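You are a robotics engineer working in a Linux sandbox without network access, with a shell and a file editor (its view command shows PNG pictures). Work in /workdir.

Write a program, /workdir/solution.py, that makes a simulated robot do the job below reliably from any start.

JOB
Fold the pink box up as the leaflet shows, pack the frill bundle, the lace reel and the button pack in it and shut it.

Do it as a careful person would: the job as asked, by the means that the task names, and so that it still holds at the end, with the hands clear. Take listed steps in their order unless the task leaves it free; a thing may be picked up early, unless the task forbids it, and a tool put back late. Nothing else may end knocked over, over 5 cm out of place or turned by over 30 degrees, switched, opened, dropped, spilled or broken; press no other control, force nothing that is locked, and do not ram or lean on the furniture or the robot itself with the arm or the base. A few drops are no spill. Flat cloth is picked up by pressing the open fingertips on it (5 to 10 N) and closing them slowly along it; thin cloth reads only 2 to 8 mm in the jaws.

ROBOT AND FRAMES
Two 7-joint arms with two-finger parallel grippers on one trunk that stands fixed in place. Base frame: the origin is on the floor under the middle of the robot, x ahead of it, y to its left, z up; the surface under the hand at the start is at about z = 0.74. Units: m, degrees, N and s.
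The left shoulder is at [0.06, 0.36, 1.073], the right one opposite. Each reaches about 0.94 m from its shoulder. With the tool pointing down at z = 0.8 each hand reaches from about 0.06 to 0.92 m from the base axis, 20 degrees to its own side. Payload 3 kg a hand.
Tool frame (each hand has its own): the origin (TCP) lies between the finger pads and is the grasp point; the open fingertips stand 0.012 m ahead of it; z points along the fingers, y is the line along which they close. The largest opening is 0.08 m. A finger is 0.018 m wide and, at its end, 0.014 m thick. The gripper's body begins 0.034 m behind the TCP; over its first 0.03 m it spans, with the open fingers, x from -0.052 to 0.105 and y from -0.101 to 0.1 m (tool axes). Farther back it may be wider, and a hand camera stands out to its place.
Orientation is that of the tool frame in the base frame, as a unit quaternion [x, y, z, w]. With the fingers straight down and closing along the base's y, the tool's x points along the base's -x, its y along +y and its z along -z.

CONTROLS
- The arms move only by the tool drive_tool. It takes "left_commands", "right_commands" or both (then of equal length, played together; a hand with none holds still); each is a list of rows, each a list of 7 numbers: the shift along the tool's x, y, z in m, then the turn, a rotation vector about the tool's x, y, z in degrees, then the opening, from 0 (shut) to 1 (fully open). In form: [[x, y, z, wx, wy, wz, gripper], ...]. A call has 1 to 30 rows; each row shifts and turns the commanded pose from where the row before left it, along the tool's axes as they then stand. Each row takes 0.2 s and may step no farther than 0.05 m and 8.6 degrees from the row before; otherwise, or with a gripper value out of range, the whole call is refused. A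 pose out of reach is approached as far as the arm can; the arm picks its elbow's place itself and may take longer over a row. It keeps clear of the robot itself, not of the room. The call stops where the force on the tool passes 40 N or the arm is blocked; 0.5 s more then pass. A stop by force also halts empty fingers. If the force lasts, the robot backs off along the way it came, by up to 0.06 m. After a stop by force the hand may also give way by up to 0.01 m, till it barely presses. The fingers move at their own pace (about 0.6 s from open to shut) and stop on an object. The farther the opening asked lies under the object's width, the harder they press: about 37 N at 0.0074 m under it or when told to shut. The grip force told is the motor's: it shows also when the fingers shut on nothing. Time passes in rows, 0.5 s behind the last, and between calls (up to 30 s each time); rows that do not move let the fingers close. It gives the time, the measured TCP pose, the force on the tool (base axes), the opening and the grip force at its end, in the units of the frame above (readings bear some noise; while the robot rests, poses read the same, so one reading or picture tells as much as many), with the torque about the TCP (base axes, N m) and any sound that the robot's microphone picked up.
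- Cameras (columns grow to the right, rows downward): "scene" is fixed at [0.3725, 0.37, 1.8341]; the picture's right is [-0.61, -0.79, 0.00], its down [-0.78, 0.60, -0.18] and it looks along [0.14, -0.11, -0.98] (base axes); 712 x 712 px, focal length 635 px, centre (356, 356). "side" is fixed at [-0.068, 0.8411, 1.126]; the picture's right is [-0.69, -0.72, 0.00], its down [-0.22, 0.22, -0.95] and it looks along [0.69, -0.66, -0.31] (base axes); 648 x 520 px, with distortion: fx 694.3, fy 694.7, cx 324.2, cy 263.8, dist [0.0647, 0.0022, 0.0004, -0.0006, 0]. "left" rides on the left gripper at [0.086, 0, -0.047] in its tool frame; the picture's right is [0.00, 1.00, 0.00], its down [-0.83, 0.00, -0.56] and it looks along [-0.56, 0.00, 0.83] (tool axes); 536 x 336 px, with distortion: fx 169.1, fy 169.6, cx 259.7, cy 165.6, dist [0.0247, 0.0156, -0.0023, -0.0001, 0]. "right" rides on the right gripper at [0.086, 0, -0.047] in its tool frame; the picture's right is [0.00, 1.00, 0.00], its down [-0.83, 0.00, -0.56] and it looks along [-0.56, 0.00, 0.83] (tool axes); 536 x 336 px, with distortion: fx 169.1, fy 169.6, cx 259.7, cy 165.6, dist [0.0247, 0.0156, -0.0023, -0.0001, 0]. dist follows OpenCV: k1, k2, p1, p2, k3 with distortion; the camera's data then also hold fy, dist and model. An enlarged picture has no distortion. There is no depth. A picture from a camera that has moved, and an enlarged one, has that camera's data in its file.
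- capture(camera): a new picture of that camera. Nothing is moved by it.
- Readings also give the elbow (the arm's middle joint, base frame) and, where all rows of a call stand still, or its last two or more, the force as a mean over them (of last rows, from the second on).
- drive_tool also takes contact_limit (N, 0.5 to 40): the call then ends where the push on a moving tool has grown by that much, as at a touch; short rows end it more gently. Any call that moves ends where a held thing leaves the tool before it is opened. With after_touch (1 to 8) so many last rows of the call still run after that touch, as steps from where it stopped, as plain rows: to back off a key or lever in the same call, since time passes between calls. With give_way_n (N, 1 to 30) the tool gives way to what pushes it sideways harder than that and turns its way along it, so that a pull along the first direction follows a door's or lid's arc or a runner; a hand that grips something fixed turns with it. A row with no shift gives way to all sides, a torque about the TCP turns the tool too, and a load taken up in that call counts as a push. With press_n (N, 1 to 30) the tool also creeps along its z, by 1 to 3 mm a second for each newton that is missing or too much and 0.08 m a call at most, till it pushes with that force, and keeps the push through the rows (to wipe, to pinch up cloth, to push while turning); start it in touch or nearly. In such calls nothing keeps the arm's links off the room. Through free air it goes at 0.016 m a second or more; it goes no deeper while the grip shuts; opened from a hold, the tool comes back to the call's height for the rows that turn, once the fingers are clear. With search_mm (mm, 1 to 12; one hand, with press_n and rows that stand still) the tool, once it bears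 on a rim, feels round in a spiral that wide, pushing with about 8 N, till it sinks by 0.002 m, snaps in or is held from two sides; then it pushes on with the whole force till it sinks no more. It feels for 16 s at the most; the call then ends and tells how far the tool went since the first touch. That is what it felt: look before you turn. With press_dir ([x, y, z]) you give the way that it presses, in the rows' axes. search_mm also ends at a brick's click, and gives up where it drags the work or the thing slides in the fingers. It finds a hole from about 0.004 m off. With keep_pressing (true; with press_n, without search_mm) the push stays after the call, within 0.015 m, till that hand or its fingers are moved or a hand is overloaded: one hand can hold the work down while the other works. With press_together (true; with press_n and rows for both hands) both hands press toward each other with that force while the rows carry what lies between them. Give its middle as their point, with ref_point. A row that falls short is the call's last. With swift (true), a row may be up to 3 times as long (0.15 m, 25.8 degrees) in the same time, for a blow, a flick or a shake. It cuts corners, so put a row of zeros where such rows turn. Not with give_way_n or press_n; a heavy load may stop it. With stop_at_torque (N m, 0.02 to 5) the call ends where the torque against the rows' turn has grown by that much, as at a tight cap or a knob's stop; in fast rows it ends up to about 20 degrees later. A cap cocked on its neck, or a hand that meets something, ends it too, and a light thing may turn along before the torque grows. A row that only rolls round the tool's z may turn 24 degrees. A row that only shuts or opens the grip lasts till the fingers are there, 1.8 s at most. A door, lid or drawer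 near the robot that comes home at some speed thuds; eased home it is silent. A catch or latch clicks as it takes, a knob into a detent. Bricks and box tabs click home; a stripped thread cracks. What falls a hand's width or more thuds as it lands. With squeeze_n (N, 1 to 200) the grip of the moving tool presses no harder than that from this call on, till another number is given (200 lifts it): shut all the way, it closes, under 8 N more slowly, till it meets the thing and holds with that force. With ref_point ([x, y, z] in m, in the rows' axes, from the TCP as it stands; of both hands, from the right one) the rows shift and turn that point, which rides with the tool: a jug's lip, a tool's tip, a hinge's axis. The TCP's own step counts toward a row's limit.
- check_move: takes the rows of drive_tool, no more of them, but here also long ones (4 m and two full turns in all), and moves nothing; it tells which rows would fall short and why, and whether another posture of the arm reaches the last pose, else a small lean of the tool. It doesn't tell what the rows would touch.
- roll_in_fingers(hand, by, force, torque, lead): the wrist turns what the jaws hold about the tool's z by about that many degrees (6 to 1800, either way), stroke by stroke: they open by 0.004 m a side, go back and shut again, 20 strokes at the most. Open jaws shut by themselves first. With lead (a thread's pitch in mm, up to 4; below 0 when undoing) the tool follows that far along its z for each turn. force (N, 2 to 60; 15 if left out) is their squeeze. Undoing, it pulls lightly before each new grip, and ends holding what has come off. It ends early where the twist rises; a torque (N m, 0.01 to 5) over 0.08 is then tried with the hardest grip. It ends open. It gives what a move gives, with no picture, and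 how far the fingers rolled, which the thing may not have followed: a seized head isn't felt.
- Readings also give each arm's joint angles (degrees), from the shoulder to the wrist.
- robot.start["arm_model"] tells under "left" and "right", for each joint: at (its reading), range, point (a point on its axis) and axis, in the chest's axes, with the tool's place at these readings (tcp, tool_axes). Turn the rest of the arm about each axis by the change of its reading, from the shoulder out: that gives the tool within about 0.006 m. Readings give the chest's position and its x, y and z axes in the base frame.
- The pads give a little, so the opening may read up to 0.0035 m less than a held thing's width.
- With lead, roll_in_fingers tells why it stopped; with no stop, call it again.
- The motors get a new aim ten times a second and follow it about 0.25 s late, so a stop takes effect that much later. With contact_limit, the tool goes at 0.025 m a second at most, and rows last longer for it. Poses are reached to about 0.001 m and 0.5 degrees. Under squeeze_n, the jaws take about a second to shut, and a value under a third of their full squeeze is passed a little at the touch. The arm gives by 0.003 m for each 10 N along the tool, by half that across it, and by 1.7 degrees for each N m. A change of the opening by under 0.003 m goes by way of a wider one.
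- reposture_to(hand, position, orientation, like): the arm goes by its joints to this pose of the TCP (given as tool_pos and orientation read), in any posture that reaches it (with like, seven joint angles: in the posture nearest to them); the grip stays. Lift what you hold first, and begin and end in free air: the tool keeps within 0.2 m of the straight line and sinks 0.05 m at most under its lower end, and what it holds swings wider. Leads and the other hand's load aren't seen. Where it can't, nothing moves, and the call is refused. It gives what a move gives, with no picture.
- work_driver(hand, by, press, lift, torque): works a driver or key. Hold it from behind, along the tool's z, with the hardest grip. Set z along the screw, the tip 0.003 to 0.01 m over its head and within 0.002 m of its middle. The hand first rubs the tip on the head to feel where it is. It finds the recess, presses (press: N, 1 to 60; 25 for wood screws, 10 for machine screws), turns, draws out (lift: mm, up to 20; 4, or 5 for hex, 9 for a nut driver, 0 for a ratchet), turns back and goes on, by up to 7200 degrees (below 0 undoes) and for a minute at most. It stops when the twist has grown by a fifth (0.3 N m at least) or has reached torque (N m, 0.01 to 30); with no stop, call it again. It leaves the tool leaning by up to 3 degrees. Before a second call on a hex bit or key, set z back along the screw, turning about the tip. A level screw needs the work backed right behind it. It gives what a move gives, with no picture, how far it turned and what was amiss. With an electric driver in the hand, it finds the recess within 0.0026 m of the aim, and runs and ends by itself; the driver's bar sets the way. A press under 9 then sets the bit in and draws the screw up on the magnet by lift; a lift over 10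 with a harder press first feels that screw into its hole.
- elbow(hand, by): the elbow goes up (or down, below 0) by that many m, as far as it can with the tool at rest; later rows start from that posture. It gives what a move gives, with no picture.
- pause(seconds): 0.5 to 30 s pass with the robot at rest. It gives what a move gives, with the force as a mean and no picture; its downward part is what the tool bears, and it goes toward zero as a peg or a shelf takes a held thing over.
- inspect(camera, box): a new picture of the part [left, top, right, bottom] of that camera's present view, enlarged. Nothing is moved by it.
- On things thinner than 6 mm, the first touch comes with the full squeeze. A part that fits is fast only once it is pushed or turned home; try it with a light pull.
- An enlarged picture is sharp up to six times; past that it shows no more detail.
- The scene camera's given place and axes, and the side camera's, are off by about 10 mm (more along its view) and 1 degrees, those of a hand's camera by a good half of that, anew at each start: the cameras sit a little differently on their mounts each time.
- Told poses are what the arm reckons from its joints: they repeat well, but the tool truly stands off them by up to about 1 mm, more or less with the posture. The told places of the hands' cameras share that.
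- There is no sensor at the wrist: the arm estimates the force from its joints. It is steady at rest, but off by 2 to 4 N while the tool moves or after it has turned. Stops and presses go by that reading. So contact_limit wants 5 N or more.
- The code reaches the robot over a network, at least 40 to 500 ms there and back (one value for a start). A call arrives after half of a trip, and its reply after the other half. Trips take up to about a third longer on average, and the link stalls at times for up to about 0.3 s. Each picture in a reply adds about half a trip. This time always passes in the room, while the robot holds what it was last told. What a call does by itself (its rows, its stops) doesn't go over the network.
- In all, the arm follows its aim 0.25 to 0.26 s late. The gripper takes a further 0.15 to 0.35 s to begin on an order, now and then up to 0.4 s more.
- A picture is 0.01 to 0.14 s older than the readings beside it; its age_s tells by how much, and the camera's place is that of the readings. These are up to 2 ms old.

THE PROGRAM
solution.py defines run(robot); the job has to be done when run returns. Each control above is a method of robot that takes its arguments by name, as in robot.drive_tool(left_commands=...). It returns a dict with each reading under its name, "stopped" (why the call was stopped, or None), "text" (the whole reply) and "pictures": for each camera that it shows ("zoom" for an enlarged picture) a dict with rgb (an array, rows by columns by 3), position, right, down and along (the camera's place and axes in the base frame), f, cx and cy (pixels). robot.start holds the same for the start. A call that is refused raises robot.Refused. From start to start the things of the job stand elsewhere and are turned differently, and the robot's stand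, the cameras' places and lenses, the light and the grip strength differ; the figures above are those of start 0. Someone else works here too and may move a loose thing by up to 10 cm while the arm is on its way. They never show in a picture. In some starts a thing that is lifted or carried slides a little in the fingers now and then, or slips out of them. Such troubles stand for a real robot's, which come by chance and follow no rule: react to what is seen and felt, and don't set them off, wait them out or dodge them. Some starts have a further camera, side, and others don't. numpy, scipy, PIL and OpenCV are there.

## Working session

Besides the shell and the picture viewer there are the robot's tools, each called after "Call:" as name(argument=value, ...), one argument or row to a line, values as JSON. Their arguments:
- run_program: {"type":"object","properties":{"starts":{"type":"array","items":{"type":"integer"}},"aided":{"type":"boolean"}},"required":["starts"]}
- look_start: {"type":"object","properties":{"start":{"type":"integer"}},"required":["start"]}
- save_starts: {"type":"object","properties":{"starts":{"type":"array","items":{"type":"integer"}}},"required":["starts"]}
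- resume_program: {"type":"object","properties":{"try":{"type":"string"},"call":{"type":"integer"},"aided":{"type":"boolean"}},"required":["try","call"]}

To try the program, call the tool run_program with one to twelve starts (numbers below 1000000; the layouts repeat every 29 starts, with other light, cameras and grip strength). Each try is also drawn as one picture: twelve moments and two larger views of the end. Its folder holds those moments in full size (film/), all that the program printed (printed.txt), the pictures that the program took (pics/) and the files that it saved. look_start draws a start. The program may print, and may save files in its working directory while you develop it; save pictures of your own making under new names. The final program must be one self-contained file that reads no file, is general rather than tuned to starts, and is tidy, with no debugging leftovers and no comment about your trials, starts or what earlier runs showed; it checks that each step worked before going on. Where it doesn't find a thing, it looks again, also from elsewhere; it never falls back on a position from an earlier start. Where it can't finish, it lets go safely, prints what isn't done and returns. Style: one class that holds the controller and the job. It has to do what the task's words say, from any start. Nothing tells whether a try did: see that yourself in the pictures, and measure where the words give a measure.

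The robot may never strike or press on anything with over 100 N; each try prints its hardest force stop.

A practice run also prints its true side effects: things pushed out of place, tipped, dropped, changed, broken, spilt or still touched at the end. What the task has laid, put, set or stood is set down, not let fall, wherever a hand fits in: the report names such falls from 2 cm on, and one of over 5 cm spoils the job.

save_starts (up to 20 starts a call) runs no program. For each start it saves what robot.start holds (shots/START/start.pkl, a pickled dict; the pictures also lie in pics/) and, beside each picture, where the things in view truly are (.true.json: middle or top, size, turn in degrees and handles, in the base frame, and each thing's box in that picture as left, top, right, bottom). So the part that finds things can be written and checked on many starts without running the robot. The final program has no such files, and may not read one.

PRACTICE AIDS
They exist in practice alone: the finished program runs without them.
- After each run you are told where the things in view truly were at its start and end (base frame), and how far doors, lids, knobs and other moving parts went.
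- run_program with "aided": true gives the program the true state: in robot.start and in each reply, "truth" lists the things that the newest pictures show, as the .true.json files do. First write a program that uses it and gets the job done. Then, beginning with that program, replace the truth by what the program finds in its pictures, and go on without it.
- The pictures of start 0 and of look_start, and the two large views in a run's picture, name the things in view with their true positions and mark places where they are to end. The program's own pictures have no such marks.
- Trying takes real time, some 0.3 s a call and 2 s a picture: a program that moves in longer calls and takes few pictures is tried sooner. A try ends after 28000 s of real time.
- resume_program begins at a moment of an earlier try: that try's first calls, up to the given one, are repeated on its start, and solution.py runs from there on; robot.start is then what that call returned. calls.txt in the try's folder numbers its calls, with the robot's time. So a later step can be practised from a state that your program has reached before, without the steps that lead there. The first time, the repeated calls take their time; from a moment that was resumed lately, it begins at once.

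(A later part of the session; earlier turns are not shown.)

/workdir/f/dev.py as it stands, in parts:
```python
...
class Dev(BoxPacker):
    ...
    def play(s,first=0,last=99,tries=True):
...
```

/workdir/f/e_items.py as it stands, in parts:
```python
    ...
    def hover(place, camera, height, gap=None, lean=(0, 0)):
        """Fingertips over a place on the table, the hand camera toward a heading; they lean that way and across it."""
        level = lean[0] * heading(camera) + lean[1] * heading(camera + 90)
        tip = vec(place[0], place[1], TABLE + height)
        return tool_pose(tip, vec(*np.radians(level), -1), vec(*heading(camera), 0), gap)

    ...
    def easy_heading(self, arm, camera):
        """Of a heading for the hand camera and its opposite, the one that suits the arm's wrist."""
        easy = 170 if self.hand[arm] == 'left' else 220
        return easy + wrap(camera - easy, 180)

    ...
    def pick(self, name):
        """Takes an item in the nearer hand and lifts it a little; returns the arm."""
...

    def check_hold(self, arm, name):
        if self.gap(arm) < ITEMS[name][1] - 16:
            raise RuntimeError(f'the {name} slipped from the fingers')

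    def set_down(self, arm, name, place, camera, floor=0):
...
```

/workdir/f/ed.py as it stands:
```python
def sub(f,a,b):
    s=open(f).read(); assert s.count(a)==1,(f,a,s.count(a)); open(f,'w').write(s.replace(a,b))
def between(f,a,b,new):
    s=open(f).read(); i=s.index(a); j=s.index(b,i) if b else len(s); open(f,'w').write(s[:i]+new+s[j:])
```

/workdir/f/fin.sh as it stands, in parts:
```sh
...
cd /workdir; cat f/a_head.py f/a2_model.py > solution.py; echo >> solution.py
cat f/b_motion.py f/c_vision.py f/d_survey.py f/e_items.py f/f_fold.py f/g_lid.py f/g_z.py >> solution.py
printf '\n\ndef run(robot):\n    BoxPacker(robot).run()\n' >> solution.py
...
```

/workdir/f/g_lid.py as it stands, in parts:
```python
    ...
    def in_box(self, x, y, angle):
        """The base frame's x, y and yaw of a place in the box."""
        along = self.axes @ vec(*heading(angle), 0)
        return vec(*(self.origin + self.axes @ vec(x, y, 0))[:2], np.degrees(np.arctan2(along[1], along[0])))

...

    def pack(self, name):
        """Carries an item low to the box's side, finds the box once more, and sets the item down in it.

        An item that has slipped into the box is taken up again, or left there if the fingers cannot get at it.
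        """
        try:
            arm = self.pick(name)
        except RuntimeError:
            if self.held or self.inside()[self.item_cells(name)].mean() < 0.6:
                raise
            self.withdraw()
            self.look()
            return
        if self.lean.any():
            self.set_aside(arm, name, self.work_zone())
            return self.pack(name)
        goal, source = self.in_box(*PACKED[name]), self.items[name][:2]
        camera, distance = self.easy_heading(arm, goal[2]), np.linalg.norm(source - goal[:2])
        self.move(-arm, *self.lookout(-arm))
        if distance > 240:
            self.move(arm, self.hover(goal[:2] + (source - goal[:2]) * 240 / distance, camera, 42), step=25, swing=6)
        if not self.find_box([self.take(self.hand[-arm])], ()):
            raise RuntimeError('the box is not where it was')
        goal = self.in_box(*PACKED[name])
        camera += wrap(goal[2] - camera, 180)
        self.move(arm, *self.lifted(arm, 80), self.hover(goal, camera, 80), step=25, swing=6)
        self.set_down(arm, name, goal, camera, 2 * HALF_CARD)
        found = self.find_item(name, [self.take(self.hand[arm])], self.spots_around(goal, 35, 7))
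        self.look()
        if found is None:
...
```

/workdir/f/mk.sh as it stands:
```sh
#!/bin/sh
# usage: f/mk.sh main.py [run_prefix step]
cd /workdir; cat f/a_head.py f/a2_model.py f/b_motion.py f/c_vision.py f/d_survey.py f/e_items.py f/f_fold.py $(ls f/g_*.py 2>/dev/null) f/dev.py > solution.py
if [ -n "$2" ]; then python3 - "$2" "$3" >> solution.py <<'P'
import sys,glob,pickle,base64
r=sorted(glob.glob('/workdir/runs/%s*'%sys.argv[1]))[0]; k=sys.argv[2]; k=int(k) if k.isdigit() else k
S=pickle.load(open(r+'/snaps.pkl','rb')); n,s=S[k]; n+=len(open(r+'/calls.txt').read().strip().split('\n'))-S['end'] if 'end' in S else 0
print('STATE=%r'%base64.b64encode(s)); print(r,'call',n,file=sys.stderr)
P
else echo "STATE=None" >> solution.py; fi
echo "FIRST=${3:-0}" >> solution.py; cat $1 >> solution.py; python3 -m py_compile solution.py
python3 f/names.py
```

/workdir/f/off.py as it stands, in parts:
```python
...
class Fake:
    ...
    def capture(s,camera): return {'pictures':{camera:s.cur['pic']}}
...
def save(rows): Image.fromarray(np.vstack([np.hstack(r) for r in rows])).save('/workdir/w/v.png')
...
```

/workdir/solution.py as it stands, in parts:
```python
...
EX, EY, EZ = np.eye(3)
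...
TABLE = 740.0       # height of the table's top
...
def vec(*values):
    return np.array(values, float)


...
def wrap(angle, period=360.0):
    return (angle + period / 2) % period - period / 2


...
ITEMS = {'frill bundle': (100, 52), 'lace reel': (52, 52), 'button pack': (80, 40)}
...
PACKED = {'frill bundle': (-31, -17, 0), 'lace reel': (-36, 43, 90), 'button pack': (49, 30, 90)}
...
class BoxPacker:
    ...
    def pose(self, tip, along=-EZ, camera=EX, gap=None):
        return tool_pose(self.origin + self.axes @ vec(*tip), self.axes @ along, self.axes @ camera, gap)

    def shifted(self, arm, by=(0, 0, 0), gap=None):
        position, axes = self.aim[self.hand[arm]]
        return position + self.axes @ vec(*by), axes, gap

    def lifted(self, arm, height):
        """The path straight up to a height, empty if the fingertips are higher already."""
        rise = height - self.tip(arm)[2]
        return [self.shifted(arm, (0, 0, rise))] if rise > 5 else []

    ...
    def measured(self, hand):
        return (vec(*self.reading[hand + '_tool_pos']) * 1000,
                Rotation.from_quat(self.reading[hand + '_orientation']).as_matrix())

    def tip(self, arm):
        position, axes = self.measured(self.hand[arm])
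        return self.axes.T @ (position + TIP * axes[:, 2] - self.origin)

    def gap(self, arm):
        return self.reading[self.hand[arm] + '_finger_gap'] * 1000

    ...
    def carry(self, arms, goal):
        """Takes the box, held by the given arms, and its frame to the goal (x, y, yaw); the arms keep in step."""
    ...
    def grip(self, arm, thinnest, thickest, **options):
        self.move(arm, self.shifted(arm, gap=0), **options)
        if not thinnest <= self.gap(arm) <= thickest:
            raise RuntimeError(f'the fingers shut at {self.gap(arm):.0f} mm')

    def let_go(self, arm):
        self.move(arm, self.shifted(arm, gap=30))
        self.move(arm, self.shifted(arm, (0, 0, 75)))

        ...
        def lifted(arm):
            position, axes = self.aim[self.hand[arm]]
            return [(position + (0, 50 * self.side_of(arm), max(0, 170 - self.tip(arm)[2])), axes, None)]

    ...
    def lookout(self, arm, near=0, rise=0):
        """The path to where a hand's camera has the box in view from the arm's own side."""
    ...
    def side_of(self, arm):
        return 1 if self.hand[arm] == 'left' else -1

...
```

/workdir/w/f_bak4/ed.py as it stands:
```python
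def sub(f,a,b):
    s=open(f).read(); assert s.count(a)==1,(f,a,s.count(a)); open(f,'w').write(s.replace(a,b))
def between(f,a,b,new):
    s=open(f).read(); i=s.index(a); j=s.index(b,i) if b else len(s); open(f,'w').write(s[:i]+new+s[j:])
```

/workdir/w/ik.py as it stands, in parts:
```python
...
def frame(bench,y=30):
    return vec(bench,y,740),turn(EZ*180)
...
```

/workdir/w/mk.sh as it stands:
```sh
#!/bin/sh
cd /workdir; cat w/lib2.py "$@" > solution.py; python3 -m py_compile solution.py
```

```bash
cd /workdir; python3 - <<'E'
from PIL import Image
n=['408_left','422_left','425_left','428_left','423_right','456_left']
im=[Image.open(f'runs/119_start1017/pics/{k}.png') for k in n]
W,H=im[0].size; M=Image.new('RGB',(W*3,H*2))
for i,x in enumerate(im): M.paste(x,(i%3*W,i//3*H))
M.save('w/m1017.png')
E
sed -n '1,/def lookout/p' f/c_vision.py
```

```text
    # ---------------------------------------------------------------- pictures

    def take(self, camera):
        picture = self.robot.capture(camera=camera)['pictures'][camera]
        view = {'camera': camera, 'position': vec(*picture['position']) * 1000,
                'axes': vec(picture['right'], picture['down'], picture['along']),
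                'focal': vec(picture['f'], picture.get('fy', picture['f'])),
                'centre': vec(picture['cx'], picture['cy']) - 0.5, 'dist': picture.get('dist', [0] * 5)}
        if camera in HANDS:
            position, axes = self.measured(camera)
            view['position'] = position + axes @ HAND_CAMERA
        rgb = cv2.GaussianBlur(picture['rgb'].astype(np.float32), (0, 0), 0.7) + 1
        if camera not in self.white:
            self.white[camera] = self.table_colour(view, rgb)
        view['rgb'] = rgb / self.white[camera]
        if camera in HANDS:
            view['rgb'][self.own_fingers(view, rgb.shape[:2])] = np.nan
        return view

    def table_colour(self, view, rgb):
        spots = self.project(view, MAP[::2, ::2]).reshape(-1, 2)
        colours = np.column_stack([self.sample(rgb[..., channel], spots) for channel in range(3)])
        colours = colours[np.isfinite(colours[:, 0])]
        grey = colours[np.ptp(colours, axis=1) < 0.2 * colours.max(axis=1)]
        return np.median(grey[grey[:, 1] >= np.median(grey[:, 1]) * 0.8], axis=0).astype(np.float32)

    def own_fingers(self, view, size):
        """The part of a hand camera's picture that the gripper itself fills."""
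        position, axes = self.measured(view['camera'])
        half = self.reading[view['camera'] + '_finger_gap'] * 500
        parts = [[(x * wide, side * (half + y), z) for x in (-1, 1) for wide, y, z in
                  ((12, -4, 15), (12, 18, 15), (14, 31, -20), (14, 31, -36), (14, -4, -36))] for side in (-1, 1)]
        parts.append([(x, y, -31) for x in (-30, 30) for y in (-75, 75)] + [(0, y, -60) for y in (-75, 75)])
        mask = np.zeros(size, np.uint8)
        for corners in parts:
            pixels = self.project(view, position + vec(*corners) @ axes.T)
            cv2.fillConvexPoly(mask, cv2.convexHull(pixels.astype(np.int32)), 1)
        return ndimage.binary_dilation(mask, iterations=7)

    def project(self, view, points, mount=None):
        """Pixels of base-frame points; mount is the camera's shift and turn from where it is said to be."""
        mount = self.mounts[view['camera']] if mount is None else mount
        local = ((points - view['position']) @ view['axes'].T - mount[:3]) @ turn(mount[3:])
        x, y = np.moveaxis(np.clip(local[..., :2] / np.maximum(local[..., 2:], 1), -2.5, 2.5), -1, 0)
        k1, k2, p1, p2, k3 = view['dist']
        r2 = x * x + y * y
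        scale = 1 + r2 * (k1 + r2 * (k2 + r2 * k3)) + 2 * (p1 * y + p2 * x)
        return np.stack([x * scale + p2 * r2, y * scale + p1 * r2], axis=-1) * view['focal'] + view['centre']

    @staticmethod
    def sample(image, pixels):
        return ndimage.map_coordinates(image, [pixels[..., 1], pixels[..., 0]], order=1, cval=np.nan)

    @staticmethod
    def likeness(view, thing):
        """From 0 to 1, how much each pixel has the thing's colour; NaN where the gripper hides the view."""
        if thing not in view:
            red, green, blue = np.moveaxis(view['rgb'], -1, 0)
            total = red + green + blue
            if thing == BOX:
                pink = (red - 2 * green + blue) / total / 0.14
                value = np.minimum(pink, 5 - 2 * pink)
            elif thing == 'lace reel':
                value = (np.minimum(red, green) - blue) / total / 0.11 - 0.2
            elif thing == 'button pack':
                value = (np.minimum(green, blue) - red) / total / 0.2
                value = np.maximum(value, ndimage.binary_fill_holes(value > 0.7))
            else:
                bright, height = np.nan_to_num(total, nan=3), view['position'][2] - TABLE
                size, darkest_shade = int(max(5, 1300 / height)) | 1, np.interp(height, (120, 300), (0.5, 0.66))
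                ground, dots = ndimage.grey_opening(bright, size), ndimage.grey_closing(bright, size)
                around = ndimage.uniform_filter(ndimage.grey_closing(ground, 111), 31)
                tint = np.maximum(red - blue, blue - red - 0.06 * total).clip(0) / total
                value = np.minimum((darkest_shade - (2 * ground - dots) / around) / 0.25, 1.2) - 14 * tint
            view[thing] = np.clip(value, 0, 1)
        return view[thing]

    # ---------------------------------------------------------------- finding things

    def frames(self, thing, state):
        """Axes and origin of each plate of a thing whose state is x, y, yaw and its creases' angles."""
        axes = turn(EZ * state[2]) @ self.handedness()
        if thing != BOX:
            return axes[None], vec(state[0], state[1], TABLE)[None]
        placed = {'base': (axes, vec(state[0], state[1], TABLE + HALF_CARD))}
        for name, bend in zip(CREASES, turn(CREASE_AXES * state[3:, None])):
            parent, crease = PANELS[name][0], vec(*PANELS[name][1], 0)
            axes, origin = placed[parent]
            placed[name] = axes @ bend, origin + axes @ (crease - bend @ crease)
        return tuple(np.array(part) for part in zip(*placed.values()))

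    def rims(self, thing, state, view):
        """Points along the edges of the thing's coloured faces: in their plates' axes, and the plate of each."""
        if thing != BOX:
            loops = [np.insert(spaced(rim, 4), 2, height, axis=1) for height, rim in ITEM_RIMS[thing].items()]
            plates = [0] * len(loops)
        else:
            axes, origins = self.frames(thing, state)
            facing = np.sign(np.sum((view['position'] - origins) * axes[:, :, 2], axis=1))
            loops = [np.insert(rim, 2, face * depth, axis=1)
                     for rim, face in zip(PANEL_RIMS, facing) for depth in (0, HALF_CARD)]
            plates = np.arange(len(loops)) // 2
        tangents = np.vstack([np.roll(loop, -1, axis=0) - loop for loop in loops])
        return np.vstack(loops) + tangents / 2, tangents, np.repeat(plates, [len(loop) for loop in loops])

    def placed(self, thing, state, points, plates):
        axes, origins = self.frames(thing, state)
        return np.einsum('nij,nj->ni', axes[plates], points) + origins[plates]

    def silhouette(self, thing, state, view):
        """The thing's mask in a view, three times enlarged."""
        points, tangents, plates = self.rims(thing, state, view)
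        pixels = self.project(view, self.placed(thing, state, points - tangents / 2, plates))
        mask = np.zeros(np.multiply(view['rgb'].shape[:2], 3), np.uint8)
        for plate in np.unique(plates):
            hull = cv2.convexHull(np.round((pixels[plates == plate] * 3 + 1) * 8).astype(np.int32))
            cv2.fillConvexPoly(mask, hull, 1, shift=3)
        return mask

    def contour(self, thing, state, view, reach):
        """Points of the thing's outline in a view, their outward normals, and where the picture has that edge."""
        points, tangents, plates = self.rims(thing, state, view)
        pixels = self.project(view, self.placed(thing, state, points, plates))
        ahead = self.project(view, self.placed(thing, state, points + tangents / 2, plates)) - pixels
        length = np.linalg.norm(ahead, axis=1)
        normals = ahead[:, ::-1] * (1, -1) / (length[:, None] + 1e-9)
        across = pixels[:, None] + normals[:, None] * vec(-2.5, -0.8, 0.8, 2.5)[:, None]
        mask = self.silhouette(thing, state, view)
        covered = ndimage.map_coordinates(mask, (across * 3 + 1).T[::-1], order=0, cval=1).T
        outward = (covered == (1, 1, 0, 0)).all(axis=1) * 1 - (covered == (0, 0, 1, 1)).all(axis=1)
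        normals *= outward[:, None]
        offsets = np.arange(-reach - 1.5, reach + 1.6, 0.5)
        profile = self.sample(self.likeness(view, thing), pixels[:, None] + normals[:, None] * offsets[:, None])
        keep = (outward != 0) & (length > 0.2) & np.isfinite(profile).all(axis=1)
        drop, offsets = (profile[keep, :-6] - profile[keep, 6:]), offsets[3:-3]
        best = np.argmax(drop * (1 - 0.4 * (offsets / reach) ** 2), axis=1)
        weight = np.maximum(drop - 0.6 * drop[np.arange(len(drop)), best, None], 0)
        weight *= np.abs(offsets - offsets[best, None]) < 2.1
        shift = np.where(drop[np.arange(len(drop)), best] > 0.3, weight @ offsets / (weight.sum(axis=1) + 1e-9), np.nan)
        return points[keep], plates[keep], normals[keep], pixels[keep] + normals[keep] * shift[:, None], shift

    def fit(self, thing, state, spread, views, cameras=(), reaches=(9, 6, 4, 3, 3)):
        """Fits a state, known to about spread, to the thing's outline; the named cameras' mounts are fitted too.

        Returns the state and the share of the outline that the pictures bear out.
        """
        size = len(state)
        prior = np.concatenate([state, *(self.mounts[camera] for camera in cameras)])
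        spread = np.concatenate([spread, *(MOUNT_SPREAD * (1 if camera in HANDS else 2) for camera in cameras)])
        values = prior.copy()

        def misfit(values, matches):
            mounts = dict(zip(cameras, values[size:].reshape(-1, 6)))
            axes, origins = self.frames(thing, values[:size])
            parts = []
            for view, (points, plates, normals, seen) in zip(views, matches):
                world = np.einsum('nij,nj->ni', axes[plates], points) + origins[plates]
                parts.append(np.sum((self.project(view, world, mounts.get(view['camera'])) - seen) * normals, axis=1))
            return np.concatenate(parts)

        for reach in reaches:
            contours = [self.contour(thing, values[:size], view, reach) for view in views]
            matches = [[part[np.isfinite(found[-1])] for part in found[:-1]] for found in contours]
            for _ in range(2):
                errors = misfit(values, matches)
                nudged = [misfit(values + step, matches) for step in np.diag(spread / 100)]
                slopes = 100 * (np.column_stack(nudged) - errors[:, None])
                weights = 1 / (1 + (errors / (reach / 3)) ** 2) ** 2 / (reach / 3) ** 2
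                change = np.linalg.solve(slopes.T * weights @ slopes + np.eye(len(values)),
                                         (prior - values) / spread - slopes.T * weights @ errors)
                values = values + change * spread
            self.mounts.update(zip(cameras, values[size:].reshape(-1, 6)))
        return values[:size], self.borne_out(thing, values[:size], views)

    def borne_out(self, thing, state, views):
        shifts = np.concatenate([self.contour(thing, state, view, 4)[-1] for view in views])
        return np.sum(np.abs(shifts) < 2) / max(len(shifts), 30)

    def search(self, thing, state, views, spots, yaws):
        """The spot and yaw at which the thing's colour is on it and not around it, and how well (up to 1)."""
        home = np.concatenate([(0, 0, 0), state[3:]])
        if thing == BOX:
            points, _, plates = self.rims(thing, state, views[0])
            rim = self.placed(thing, home, points, plates)
            middles = np.array([rim[plates == plate].mean(axis=0) for plate in np.unique(plates)])
            inside = (rim + 0.3 * (middles[plates] - rim))[::23]
            hull = rim[cv2.convexHull(rim[:, :2].astype(np.float32), returnPoints=False)[:, 0]]
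            outside = np.insert(spaced(hull[:, :2] + 25 * np.sign(hull[:, :2]), 60), 2, TABLE, axis=1)
        else:
            rim = spaced(ITEM_RIMS[thing][ITEM_HEIGHT], 25)[::2 if thing == 'lace reel' else 1]
            inside = np.insert(rim * (1 - 8 / np.ptp(rim, axis=0)), 2, TABLE + ITEM_HEIGHT, axis=1)
            outside = np.insert(rim * (1 + 30 / np.ptp(rim, axis=0)), 2, TABLE + ITEM_HEIGHT / 2, axis=1)
            if thing == 'lace reel':
                outside = np.vstack([outside[::3], inside * (0.4, 0.4, 1)])
        best = state, -np.inf
        for yaw in yaws:
            world = np.vstack([inside, outside]) @ turn(EZ * yaw).T + np.insert(spots, 2, 0, axis=1)[:, None]
            total, count = 0, 0.1
            for view in views:
                seen = self.sample(self.likeness(view, thing), self.project(view, world))
                on, around = seen[:, :len(inside)], seen[:, len(inside):]
                known = np.isfinite(on).mean(axis=1) * np.isfinite(around).mean(axis=1)
                known *= self.steepness(view, world[:, 0]) ** 3
                inner, square, outer = (np.nansum(part, axis=1) / (np.isfinite(part).sum(axis=1) + 1e-6)
                                        for part in (on, on ** 2, around))
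                patchy = np.sqrt(np.abs(square - inner ** 2))
                total, count = total + known * (inner - outer - patchy / 2), count + known
            scores = total / count
            if scores.max() > best[1]:
                best = np.concatenate([spots[scores.argmax()], [yaw], state[3:]]), scores.max()
        return best

    @staticmethod
    def steepness(view, points):
        return (view['position'][2] - points[..., 2]) / np.linalg.norm(view['position'] - points, axis=-1)

    @staticmethod
    def spots_around(place, reach, spacing):
        offsets = np.arange(-reach, reach + 1, spacing)
        return np.stack(np.meshgrid(place[0] + offsets, place[1] + offsets), axis=-1).reshape(-1, 2)

    def find_item(self, name, views, spots):
        """The item's x, y and yaw if it shows at one of the spots, else None."""
        yaws = [0] if name == 'lace reel' else range(0, 180, 20)
        state, _ = self.search(name, np.zeros(3), views, spots, yaws)
        yaws = [0] if name == 'lace reel' else state[2] + np.arange(-16, 17, 4)
        state, score = self.search(name, state, views, self.spots_around(state, 12, 2), yaws)
        if score < 0.3:
            return None
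        fits = [self.fit(name, state + (*along * heading(state[2]), 0), vec(3, 3, 4), views, reaches=(5, 4, 3))
                for along in (0, -7, 7, -14, 14)]
        return max(fits, key=lambda found: found[1])[0]

    def overlap(self, state, views):
        """The pink pixels within the box's silhouette, less the others."""
        return sum(np.nansum((2 * self.likeness(view, BOX) - 1) * self.silhouette(BOX, state, view)[1::3, 1::3])
                   for view in views)

    def find_box(self, views, loose):
        """Fits the box to the views, trying out the loose creases' angles; True if the pictures bear it out."""
        spread = np.concatenate([(10, 10, 4), [10 if name in loose else 3 for name in CREASES]])
        fits = [self.fit(BOX, self.box, spread, views)]
        if fits[0][1] < 0.8:
            state, _ = self.search(BOX, self.box, views, self.spots_around(self.box, 126, 7),
                                   self.box[2] + np.arange(-30, 31, 3))
            fits.append(self.fit(BOX, state, spread, views, reaches=(12, 9, 6, 4, 3)))
        state = max(fits, key=lambda found: found[1])[0]
        for name in loose:
            index = 3 + CREASES.index(name)
            angles = state[index], *range(0, 111, 10)
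            guesses = [np.where(np.arange(len(state)) == index, angle, state) for angle in angles]
            gains = vec(*(self.overlap(guess, views) for guess in guesses))
            gains[0] += 60
            state = guesses[gains.argmax()]
        fits.append(self.fit(BOX, state, spread, views, reaches=(6, 4, 3)))
        state, share = max(fits, key=lambda found: found[1])
        if share > 0.6:
            self.box = state
            self.set_frame(state[:3])
        return share > 0.6

    def angle(self, crease):
        return self.box[3 + CREASES.index(crease)]

    def expect(self, angles):
        for crease, angle in angles.items():
            self.box[3 + CREASES.index(crease)] = angle

    def lookout(self, arm, near=0, rise=0):
```

View /workdir/w/m1017.png

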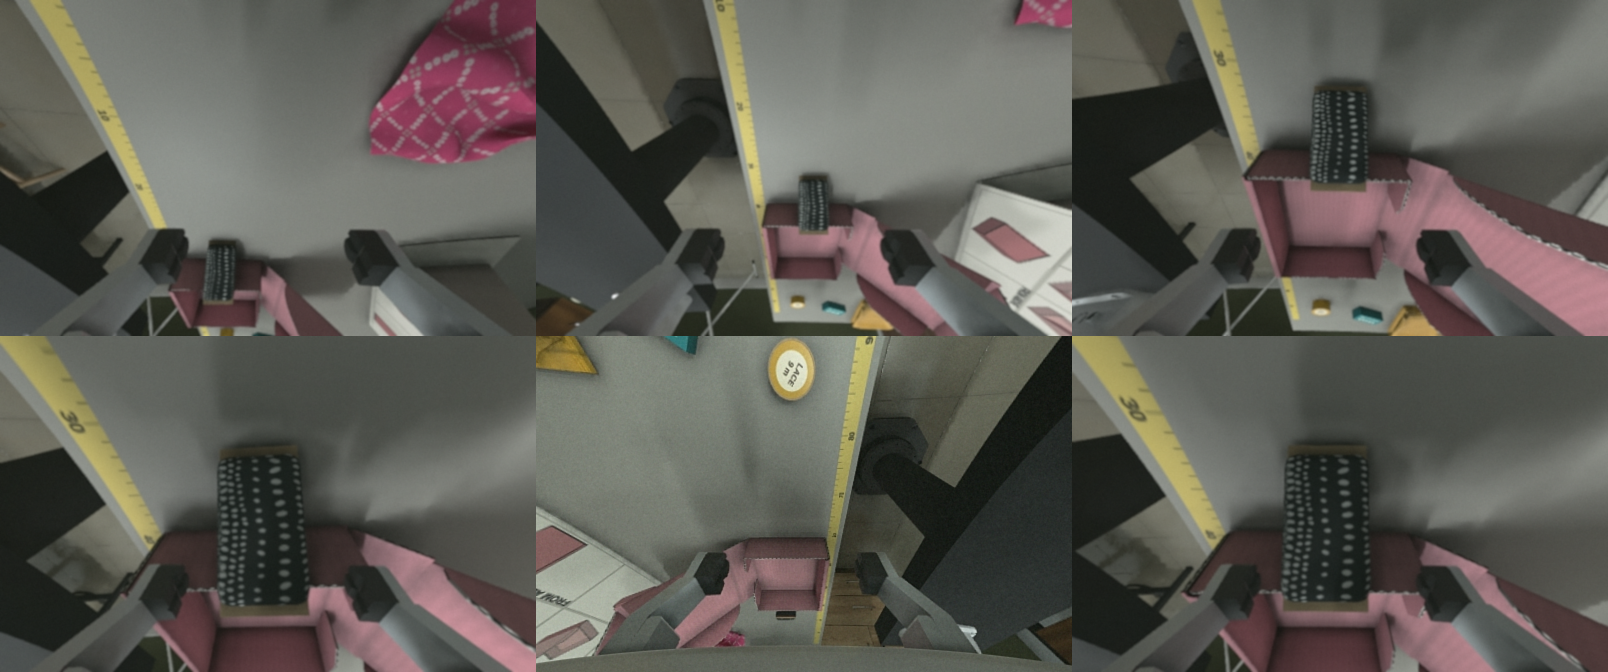

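```bash
cd /workdir/f; cat > e.py <<'E'
from ed import *
sub('g_lid.py','''    def pack(self, name):''','''    def from_box(self, name):
        """An item's X and Y in the box frame."""
        return (self.axes.T @ (vec(*self.items[name][:2], TABLE) - self.origin))[:2]

    def clear_wall(self, name):
        """Gets a fallen item off a side wall: draws the box away from it, and pushes in what comes along."""
        def at_front(height):
            return self.pose((-arm * 20, -78, height), camera=-arm * EX, gap=44)

        def at_side(out, height):
            return self.pose((arm * (101.5 + out), np.clip(y, -50, 45), height), camera=-EY, gap=0)

        x, y = self.from_box(name)
        arm, goal = int(np.sign(x)), self.place.copy()
        goal[1] = np.clip(goal[1] - 70 * self.side_of(arm), -110, 110)
        self.move(-arm, at_front(130), at_front(75))
        self.move(-arm, at_front(36), step=15)
        self.grip(-arm, 5, 14)
        self.carry([-arm], goal)
        self.let_go(-arm)
        self.places['packing'][1] = goal[1]
        self.look()
        self.move(arm, at_side(55, 130), at_side(55, 90))
        self.move(arm, at_side(55, 61), at_side(-15, 61), contact_limit=8)
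        self.move(arm, *self.lifted(arm, 130), step=15)
        self.look()

    def pack(self, name):''')
sub('g_lid.py','''        try:
            arm = self.pick(name)
''','''        x, y = self.from_box(name)
        if abs(abs(x) - 101.5) < ITEMS[name][0] / 2 + 15 and abs(y) < 110:
            self.clear_wall(name)
        try:
            arm = self.pick(name)
''')
sub('g_lid.py','''        goal, source = self.in_box(*PACKED[name]), self.items[name][:2]
        camera, distance = self.easy_heading(arm, goal[2]), np.linalg.norm(source - goal[:2])
        self.move(-arm, *self.lookout(-arm))
        if distance > 240:
            self.move(arm, self.hover(goal[:2] + (source - goal[:2]) * 240 / distance, camera, 42), step=25, swing=6)
''','''        beside = self.in_box(arm * 200, *PACKED[name][1:])
        camera = self.easy_heading(arm, beside[2])
        self.move(-arm, *self.lookout(-arm))
        if arm * self.from_box(name)[0] > 200:
            self.move(arm, self.hover(beside, camera, 42), step=25, swing=6)
''')
sub('e_items.py','''    def check_hold(self, arm, name):
        if self.gap(arm) < ITEMS[name][1] - 16:
''','''    def check_hold(self, arm, name):
        if self.gap(arm) < ITEMS[name][1] - 16:
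            self.items[name] = vec(*self.measured(self.hand[arm])[0][:2], self.items[name][2])
''')
E
python3 e.py; cat > m4.py <<'E'
class Drop(Dev):
    drops={}
    def item(s,name,tag):
        s.robot.capture(camera='scene'); T=s.robot.T[name]; p=s.axes.T@(np.multiply(T['centre'],1000)-s.origin)
        print(f"  {name[:5]} {tag} {p} tilt {T.get('tilt')} yaw {wrap(T['yaw']-s.place[2],180):.0f}",'' if name in s.robot.fresh else 'stale')
    def move(s,arm,*path,**kw):
        if s.held and s.held[1] in s.drops and s.tag=='pack' and abs(path[-1][0][2]-TABLE-92)<0.5:
            name=s.held[1]; d=s.drops.pop(name); pos,ax,_=path[-1]; q=s.in_box(arm*(101.5-d),PACKED[name][1],0)
            super().move(arm,*path[:-1],(vec(*q[:2],pos[2]),ax,None),**kw)
            super().move(arm,s.shifted(arm,gap=80),still=5); super().move(arm,s.shifted(arm,(0,0,50)))
            super().move(arm,s.shifted(arm,gap=0)); s.dropped=name
            raise RuntimeError(f'dropped {d}')
        super().move(arm,*path,**kw)
    def look(s,*l):
        v=super().look(*l)
        if getattr(s,'dropped',0): s.item(s.dropped,'look')
        return v
    def pack(s,name):
        super().pack(name); s.dropped=None
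def run(robot):
    d=Drop(robot,STATE); d.drops=dict(zip(ITEMS,DROPS)); d.play(FIRST,20)
E
cd ..; f/mk.sh f/m4.py 117_start81 17; echo "DROPS=(-15,-8,-6)" >> solution.py
```

```text
undefined DROPS 1540
/workdir/runs/117_start81 call 343
```

Call:
resume_program(
  try="117_start81",
  call=343,
  aided=true,
)

```text
start 81: the program ran to its end; ended at 982 s after 200 calls; force stops 0; side effects: none; picture: runs/120_start81/film.png
truly, at the start (base frame, m): pink box middle [0.513, 0.079, 0.741], turned -178.0 degrees; frill bundle middle [0.502, 0.461, 0.75], turned 171.0 degrees; pink box inside top [0.513, 0.077, 0.743], turned -178.0 degrees; lace reel middle [0.406, -0.344, 0.75], turned 88.0 degrees; button pack middle [0.568, -0.331, 0.75], turned 93.0 degrees; pink box lid flap middle [0.526, -0.231, 0.741], turned to 0.0 degrees (shut 90.0, open 0.0); pink box wall top middle [0.507, 0.217, 0.741], turned to -0.0 degrees (shut 90.0, open 0.0); pink box inner wall middle [0.506, 0.246, 0.741], turned to -0.0 degrees (shut 90.0, open 0.0); pink box front wall middle [0.508, 0.187, 0.741], turned to -0.0 degrees (shut 90.0, open 0.0); pink box left front ear middle [0.636, 0.192, 0.741], turned to -0.0 degrees (shut 90.0, open 0.0); pink box lid middle [0.522, -0.132, 0.741], turned to 0.0 degrees (shut 90.0, open 0.0); pink box right lid wing middle [0.404, -0.14, 0.741], turned to 0.0 degrees (shut 90.0, open 0.0); pink box left lid wing middle [0.639, -0.131, 0.741], turned to 0.0 degrees (shut 90.0, open 0.0); pink box right front ear middle [0.38, 0.181, 0.741], turned to -0.0 degrees (shut 90.0, open 0.0); pink box left side middle [0.641, 0.084, 0.741], turned to 0.0 degrees (shut 90.0, open 0.0); box leaflet middle [0.806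, 0.107, 0.873], turned -85.0 degrees
truly, at the end (base frame, m): pink box middle [0.486, 0.001, 0.741], turned -89.0 degrees; frill bundle middle [0.471, 0.032, 0.753], turned 91.0 degrees; pink box inside top [0.487, 0.001, 0.743], turned -89.0 degrees; lace reel middle [0.524, -0.191, 0.766], turned -179.0 degrees; button pack middle [0.524, -0.396, 0.75], turned 90.0 degrees; pink box left side middle [0.484, 0.102, 0.768], turned to 90.0 degrees (shut 90.0, open 0.0); pink box right side middle [0.487, -0.101, 0.768], turned to 88.7 degrees (shut 90.0, open 0.0); pink box right front ear middle [0.408, -0.073, 0.769], turned to 89.6 degrees (shut 90.0, open 0.0); pink box left front ear middle [0.406, 0.072, 0.768], turned to 89.6 degrees (shut 90.0, open 0.0); pink box left lid wing middle [0.659, 0.1, 0.839], turned to 88.4 degrees (shut 90.0, open 0.0); pink box right lid wing middle [0.661, -0.096, 0.839], turned to 85.8 degrees (shut 90.0, open 0.0); pink box wall top middle [0.407, 0.0, 0.795], turned to 79.9 degrees (shut 90.0, open 0.0); pink box left back ear middle [0.565, 0.074, 0.768], turned to 86.2 degrees (shut 90.0, open 0.0); pink box right back ear middle [0.567, -0.071, 0.769], turned to 84.5 degrees (shut 90.0, open 0.0); pink box inner wall middle [0.411, 0.0, 0.77], turned to 99.2 degrees (shut 90.0, open 0.0); pink box front wall middle [0.404, 0.0, 0.768], turned to 89.6 degrees (shut 90.0, open 0.0)
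truly, parts that move: pink box lid flap turns from 90 (shut) to 0 (open) degrees: 0 at the start, -0.2 to 107.4 on the way, 61.8 at the end; pink box wall top turns from 90 (shut) to 0 (open) degrees: -0 at the start, -0 to 98.1 on the way, 79.9 at the end; pink box inner wall turns from 90 (shut) to 0 (open) degrees: -0 at the start, -0 to 108.5 on the way, 99.2 at the end; pink box front wall turns from 90 (shut) to 0 (open) degrees: -0 at the start, -0 to 90.5 on the way, 89.6 at the end; pink box left front ear turns from 90 (shut) to 0 (open) degrees: -0 at the start, -24.5 to 143.8 on the way, 89.6 at the end; pink box lid turns from 90 (shut) to 0 (open) degrees: 0 at the start, -1.7 to 10.3 on the way, -0.5 at the end; pink box right lid wing turns from 90 (shut) to 0 (open) degrees: 0 at the start, -0.1 to 146.4 on the way, 85.8 at the end; pink box left lid wing turns from 90 (shut) to 0 (open) degrees: 0 at the start, -0.1 to 150.7 on the way, 88.4 at the end
17; Trying again, as dropped -15.
Nothing was put back, as the frill bundle slipped from the fingers.
  frill look [-124.2  -17.5   42. ] tilt 55 yaw -0 
  frill look [-181.8  -18.7   10. ] tilt 0 yaw -0 
  frill look [-182.2  -19.2   10. ] tilt 0 yaw -0 
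  frill look [-30.7 -15.8  13. ] tilt 0 yaw 1 
18; Trying again, as dropped -8.
Nothing was put back, as the lace reel slipped from the fingers.
  look 0.94 e[1.4 1.3 0. ] wt=97/80 iw=91/99 sF=108/90 
  lace  look [122.5  39.9  26. ] tilt 90 yaw -89 
  lace  look [193.1  33.4  26. ] tilt 90 yaw -90 
  lace  look [191.9  33.4  26. ] tilt 90 yaw -90 
 l? l? l? l? l?Trying again, as the lace reel was not found.
  look 0.99 e[ 1.7  0.8 -0.1] wt=101/80 iw=88/99 sF=115/90 
  lace  look [193.3  33.7  26. ] tilt 90 yaw -90 
 l? l? l? l? l?Trying again, as the lace reel was not found.
  look 0.99 e[1.3 0.4 0. ] wt=103/80 iw=85/99 sF=114/90 
  lace  look [192.9  33.7  26. ] tilt 90 yaw -90 
 l? l? l? l? l?Trying again, as the lace reel was not found.
  look 0.99 e[ 1.4  0.6 -0. ] wt=105/80 iw=84/99 sF=115/90 
  lace  look [193.1  33.9  26. ] tilt 90 yaw -90 
 l? l? l? l? l?FAILED the lace reel was not found
t 982.2 calls 200 =90 eNb=84 |1,-1 y0 t0
```

```bash
cd /workdir/f; cat > e.py <<'E'
from ed import *
s=open('g_lid.py').read()
a=s.index("    def clear_wall"); b=s.index("    def pack(")
s=s[:a]+'''    def draw_box(self, arm):
        """Takes the box by its front wall and draws it a little toward this arm's side, where it then stays."""
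        def at(height):
            return self.pose((arm * 20, -78, height), camera=arm * EX, gap=44)

        goal = self.places['packing']
        goal[1] = np.clip(self.place[1] + 70 * self.side_of(arm), -140, 140)
        self.move(arm, at(130), at(75))
        self.move(arm, at(36), step=15)
        self.grip(arm, 5, 14)
        self.carry([arm], vec(*goal[:2], self.place[2]))
        self.let_go(arm)
        self.look()

    def clear_wall(self, name):
        """Lays an item flat that has fallen at a side wall, where it may lean or stand on its edge.

        The box is drawn away from it; then the shut fingers stroke inward over the wall, and outward over the table.
        """
        def at(out, height):
            return self.pose((arm * (101.5 + out), np.clip(y, -50, 45), height), camera=-EY, gap=0)

        x, y = self.from_box(name)
        arm = int(np.sign(x))
        self.draw_box(-arm)
        self.move(arm, at(45, 130), at(45, 90))
        self.move(arm, at(45, 61), at(-20, 61), at(-20, 33), contact_limit=8)
        if self.tip(arm)[2] < 58:
            self.move(arm, at(-60, self.tip(arm)[2]), step=4)
        self.move(arm, *self.lifted(arm, 90), at(50, 90), step=20)
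        self.move(arm, at(50, 31), at(125, 31), contact_limit=8)
        self.look()

'''+s[b:]
open('g_lid.py','w').write(s)
E
python3 e.py; cd ..; f/mk.sh f/m4.py 117_start81 17; cat >> solution.py <<'E'
DROPS=(15,-8,-6)
TRIES=3
E
```

```text
undefined DROPS 1550
/workdir/runs/117_start81 call 343
```

Call:
resume_program(
  try="117_start81",
  call=343,
  aided=true,
)

```text
start 81: the program ran to its end; ended at 939 s after 154 calls; force stops 1, the hardest at 49 N; side effects: box lace was dropped, not set down; picture: runs/121_start81/film.png
truly, at the start (base frame, m): pink box middle [0.513, 0.079, 0.741], turned -178.0 degrees; frill bundle middle [0.502, 0.461, 0.75], turned 171.0 degrees; pink box inside top [0.513, 0.077, 0.743], turned -178.0 degrees; lace reel middle [0.406, -0.344, 0.75], turned 88.0 degrees; button pack middle [0.568, -0.331, 0.75], turned 93.0 degrees; pink box lid flap middle [0.526, -0.231, 0.741], turned to 0.0 degrees (shut 90.0, open 0.0); pink box wall top middle [0.507, 0.217, 0.741], turned to -0.0 degrees (shut 90.0, open 0.0); pink box inner wall middle [0.506, 0.246, 0.741], turned to -0.0 degrees (shut 90.0, open 0.0); pink box front wall middle [0.508, 0.187, 0.741], turned to -0.0 degrees (shut 90.0, open 0.0); pink box left front ear middle [0.636, 0.192, 0.741], turned to -0.0 degrees (shut 90.0, open 0.0); pink box lid middle [0.522, -0.132, 0.741], turned to 0.0 degrees (shut 90.0, open 0.0); pink box right lid wing middle [0.404, -0.14, 0.741], turned to 0.0 degrees (shut 90.0, open 0.0); pink box left lid wing middle [0.639, -0.131, 0.741], turned to 0.0 degrees (shut 90.0, open 0.0); pink box right front ear middle [0.38, 0.181, 0.741], turned to -0.0 degrees (shut 90.0, open 0.0); pink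 box left side middle [0.641, 0.084, 0.741], turned to 0.0 degrees (shut 90.0, open 0.0); box leaflet middle [0.806, 0.107, 0.873], turned -85.0 degrees
truly, at the end (base frame, m): pink box middle [0.48, 0.0, 0.741], turned -90.0 degrees; frill bundle middle [0.46, 0.022, 0.753], turned 91.0 degrees; pink box inside top [0.482, 0.0, 0.743], turned -90.0 degrees; lace reel middle [0.525, -0.221, 0.75], turned -89.0 degrees; button pack middle [0.524, -0.396, 0.75], turned 90.0 degrees; pink box right side middle [0.48, -0.103, 0.768], turned to 88.7 degrees (shut 90.0, open 0.0); pink box left side middle [0.48, 0.101, 0.768], turned to 90.1 degrees (shut 90.0, open 0.0); pink box left lid wing middle [0.654, 0.098, 0.839], turned to 88.4 degrees (shut 90.0, open 0.0); pink box right lid wing middle [0.655, -0.098, 0.839], turned to 85.8 degrees (shut 90.0, open 0.0); pink box wall top middle [0.401, -0.001, 0.795], turned to 80.1 degrees (shut 90.0, open 0.0); pink box right back ear middle [0.561, -0.073, 0.769], turned to 84.5 degrees (shut 90.0, open 0.0); pink box left back ear middle [0.56, 0.072, 0.768], turned to 86.2 degrees (shut 90.0, open 0.0); pink box inner wall middle [0.405, -0.001, 0.77], turned to 99.0 degrees (shut 90.0, open 0.0); pink box front wall middle [0.398, -0.001, 0.768], turned to 89.6 degrees (shut 90.0, open 0.0); pink box lid middle [0.664, 0.0, 0.82], turned to -0.4 degrees (shut 90.0, open 0.0); pink box lid flap middle [0.722, 0.0, 0.889], turned to 61.8 degrees (shut 90.0, open 0.0)
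truly, parts that move: pink box lid flap turns from 90 (shut) to 0 (open) degrees: 0 at the start, 0 to 61.8 on the way, 61.8 at the end; pink box wall top turns from 90 (shut) to 0 (open) degrees: -0 at the start, -0 to 80.7 on the way, 80.1 at the end; pink box inner wall turns from 90 (shut) to 0 (open) degrees: -0 at the start, -0 to 100.1 on the way, 99 at the end; pink box front wall turns from 90 (shut) to 0 (open) degrees: -0 at the start, -0 to 89.6 on the way, 89.6 at the end; pink box left front ear turns from 90 (shut) to 0 (open) degrees: -0 at the start, -0 to 89.6 on the way, 89.6 at the end; pink box lid turns from 90 (shut) to 0 (open) degrees: 0 at the start, -0.4 to 0.1 on the way, -0.4 at the end; pink box right lid wing turns from 90 (shut) to 0 (open) degrees: 0 at the start, 0 to 85.8 on the way, 85.8 at the end; pink box left lid wing turns from 90 (shut) to 0 (open) degrees: 0 at the start, 0 to 88.4 on the way, 88.4 at the end
17; Trying again, as dropped 15.
Nothing was put back, as the frill bundle slipped from the fingers.
  frill look [-82.1 -18.3  45. ] tilt 57 yaw -0 
  frill look [-80.7 -18.6  45. ] tilt 56 yaw -0 
  frill look [-21.3 -19.7  13. ] tilt 0 yaw 1 
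  STOP 61: F(-173,-17,123) F(-7,1,-1) g80.0 L(-23,-20,129) F(5,-2,1) g80.0 fw=90 wt=80 iw=99 bw=38 fl=62 sF=90 wF=88 eFf=90 eFb=86 sN=89 wN=86 eNb=85 |1,-2 y-0 t0
    []
  settle 2 [1.1 2.5] [1.1 0.8]
  frill look [-21.9 -19.6  13. ] tilt 0 yaw 1 
18; Trying again, as dropped -8.
Nothing was put back, as the lace reel slipped from the fingers.
  look 0.99 e[2.3 0.8 0.3] wt=96/80 sF=108/90 
  lace  look [151.9  41.1  10. ] tilt 180 yaw 1 
  lace  look [220.7  40.9  10. ] tilt 180 yaw 1 
  lace  look [221.5  42.   10. ] tilt 180 yaw 1 
 l? l? l? l? l?Trying again, as the lace reel was not found.
  look 1.00 e[ 2.1 -0.2  0. ] wt=100/80 iw=88/99 sF=106/90 
  lace  look [221.   41.4  10. ] tilt 180 yaw 1 
 l? l? l? l? l?FAILED the lace reel was not found
t 938.8 calls 154 eNf=90 |-0,-2 y-0 t0
```

```bash
cd /workdir; ls runs/121_start81/pics/*right.png | xargs -n1 basename | tr '\n' ' '; python3 - <<'E'
import pickle,glob
from PIL import Image
f=sorted(glob.glob('runs/121_start81/pics/*right.png')); g=sorted(glob.glob('runs/120_start81/pics/*right.png'))
n=[f[-13],f[-12],f[-11],g[-7],g[-6],g[-5]]
im=[Image.open(k) for k in n]
W,H=im[0].size; M=Image.new('RGB',(W*3,H*2))
for i,x in enumerate(im): M.paste(x,(i%3*W,i//3*H))
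M.save('w/m121.png')
E
```

```text
394_right.png 408_right.png 420_right.png 431_right.png 442_right.png 452_right.png 464_right.png 467_right.png 469_right.png 488_right.png 499_right.png 509_right.png 512_right.png 515_right.png 518_right.png 521_right.png 524_right.png 531_right.png 534_right.png 537_right.png 540_right.png 543_right.png 546_right.png 
```

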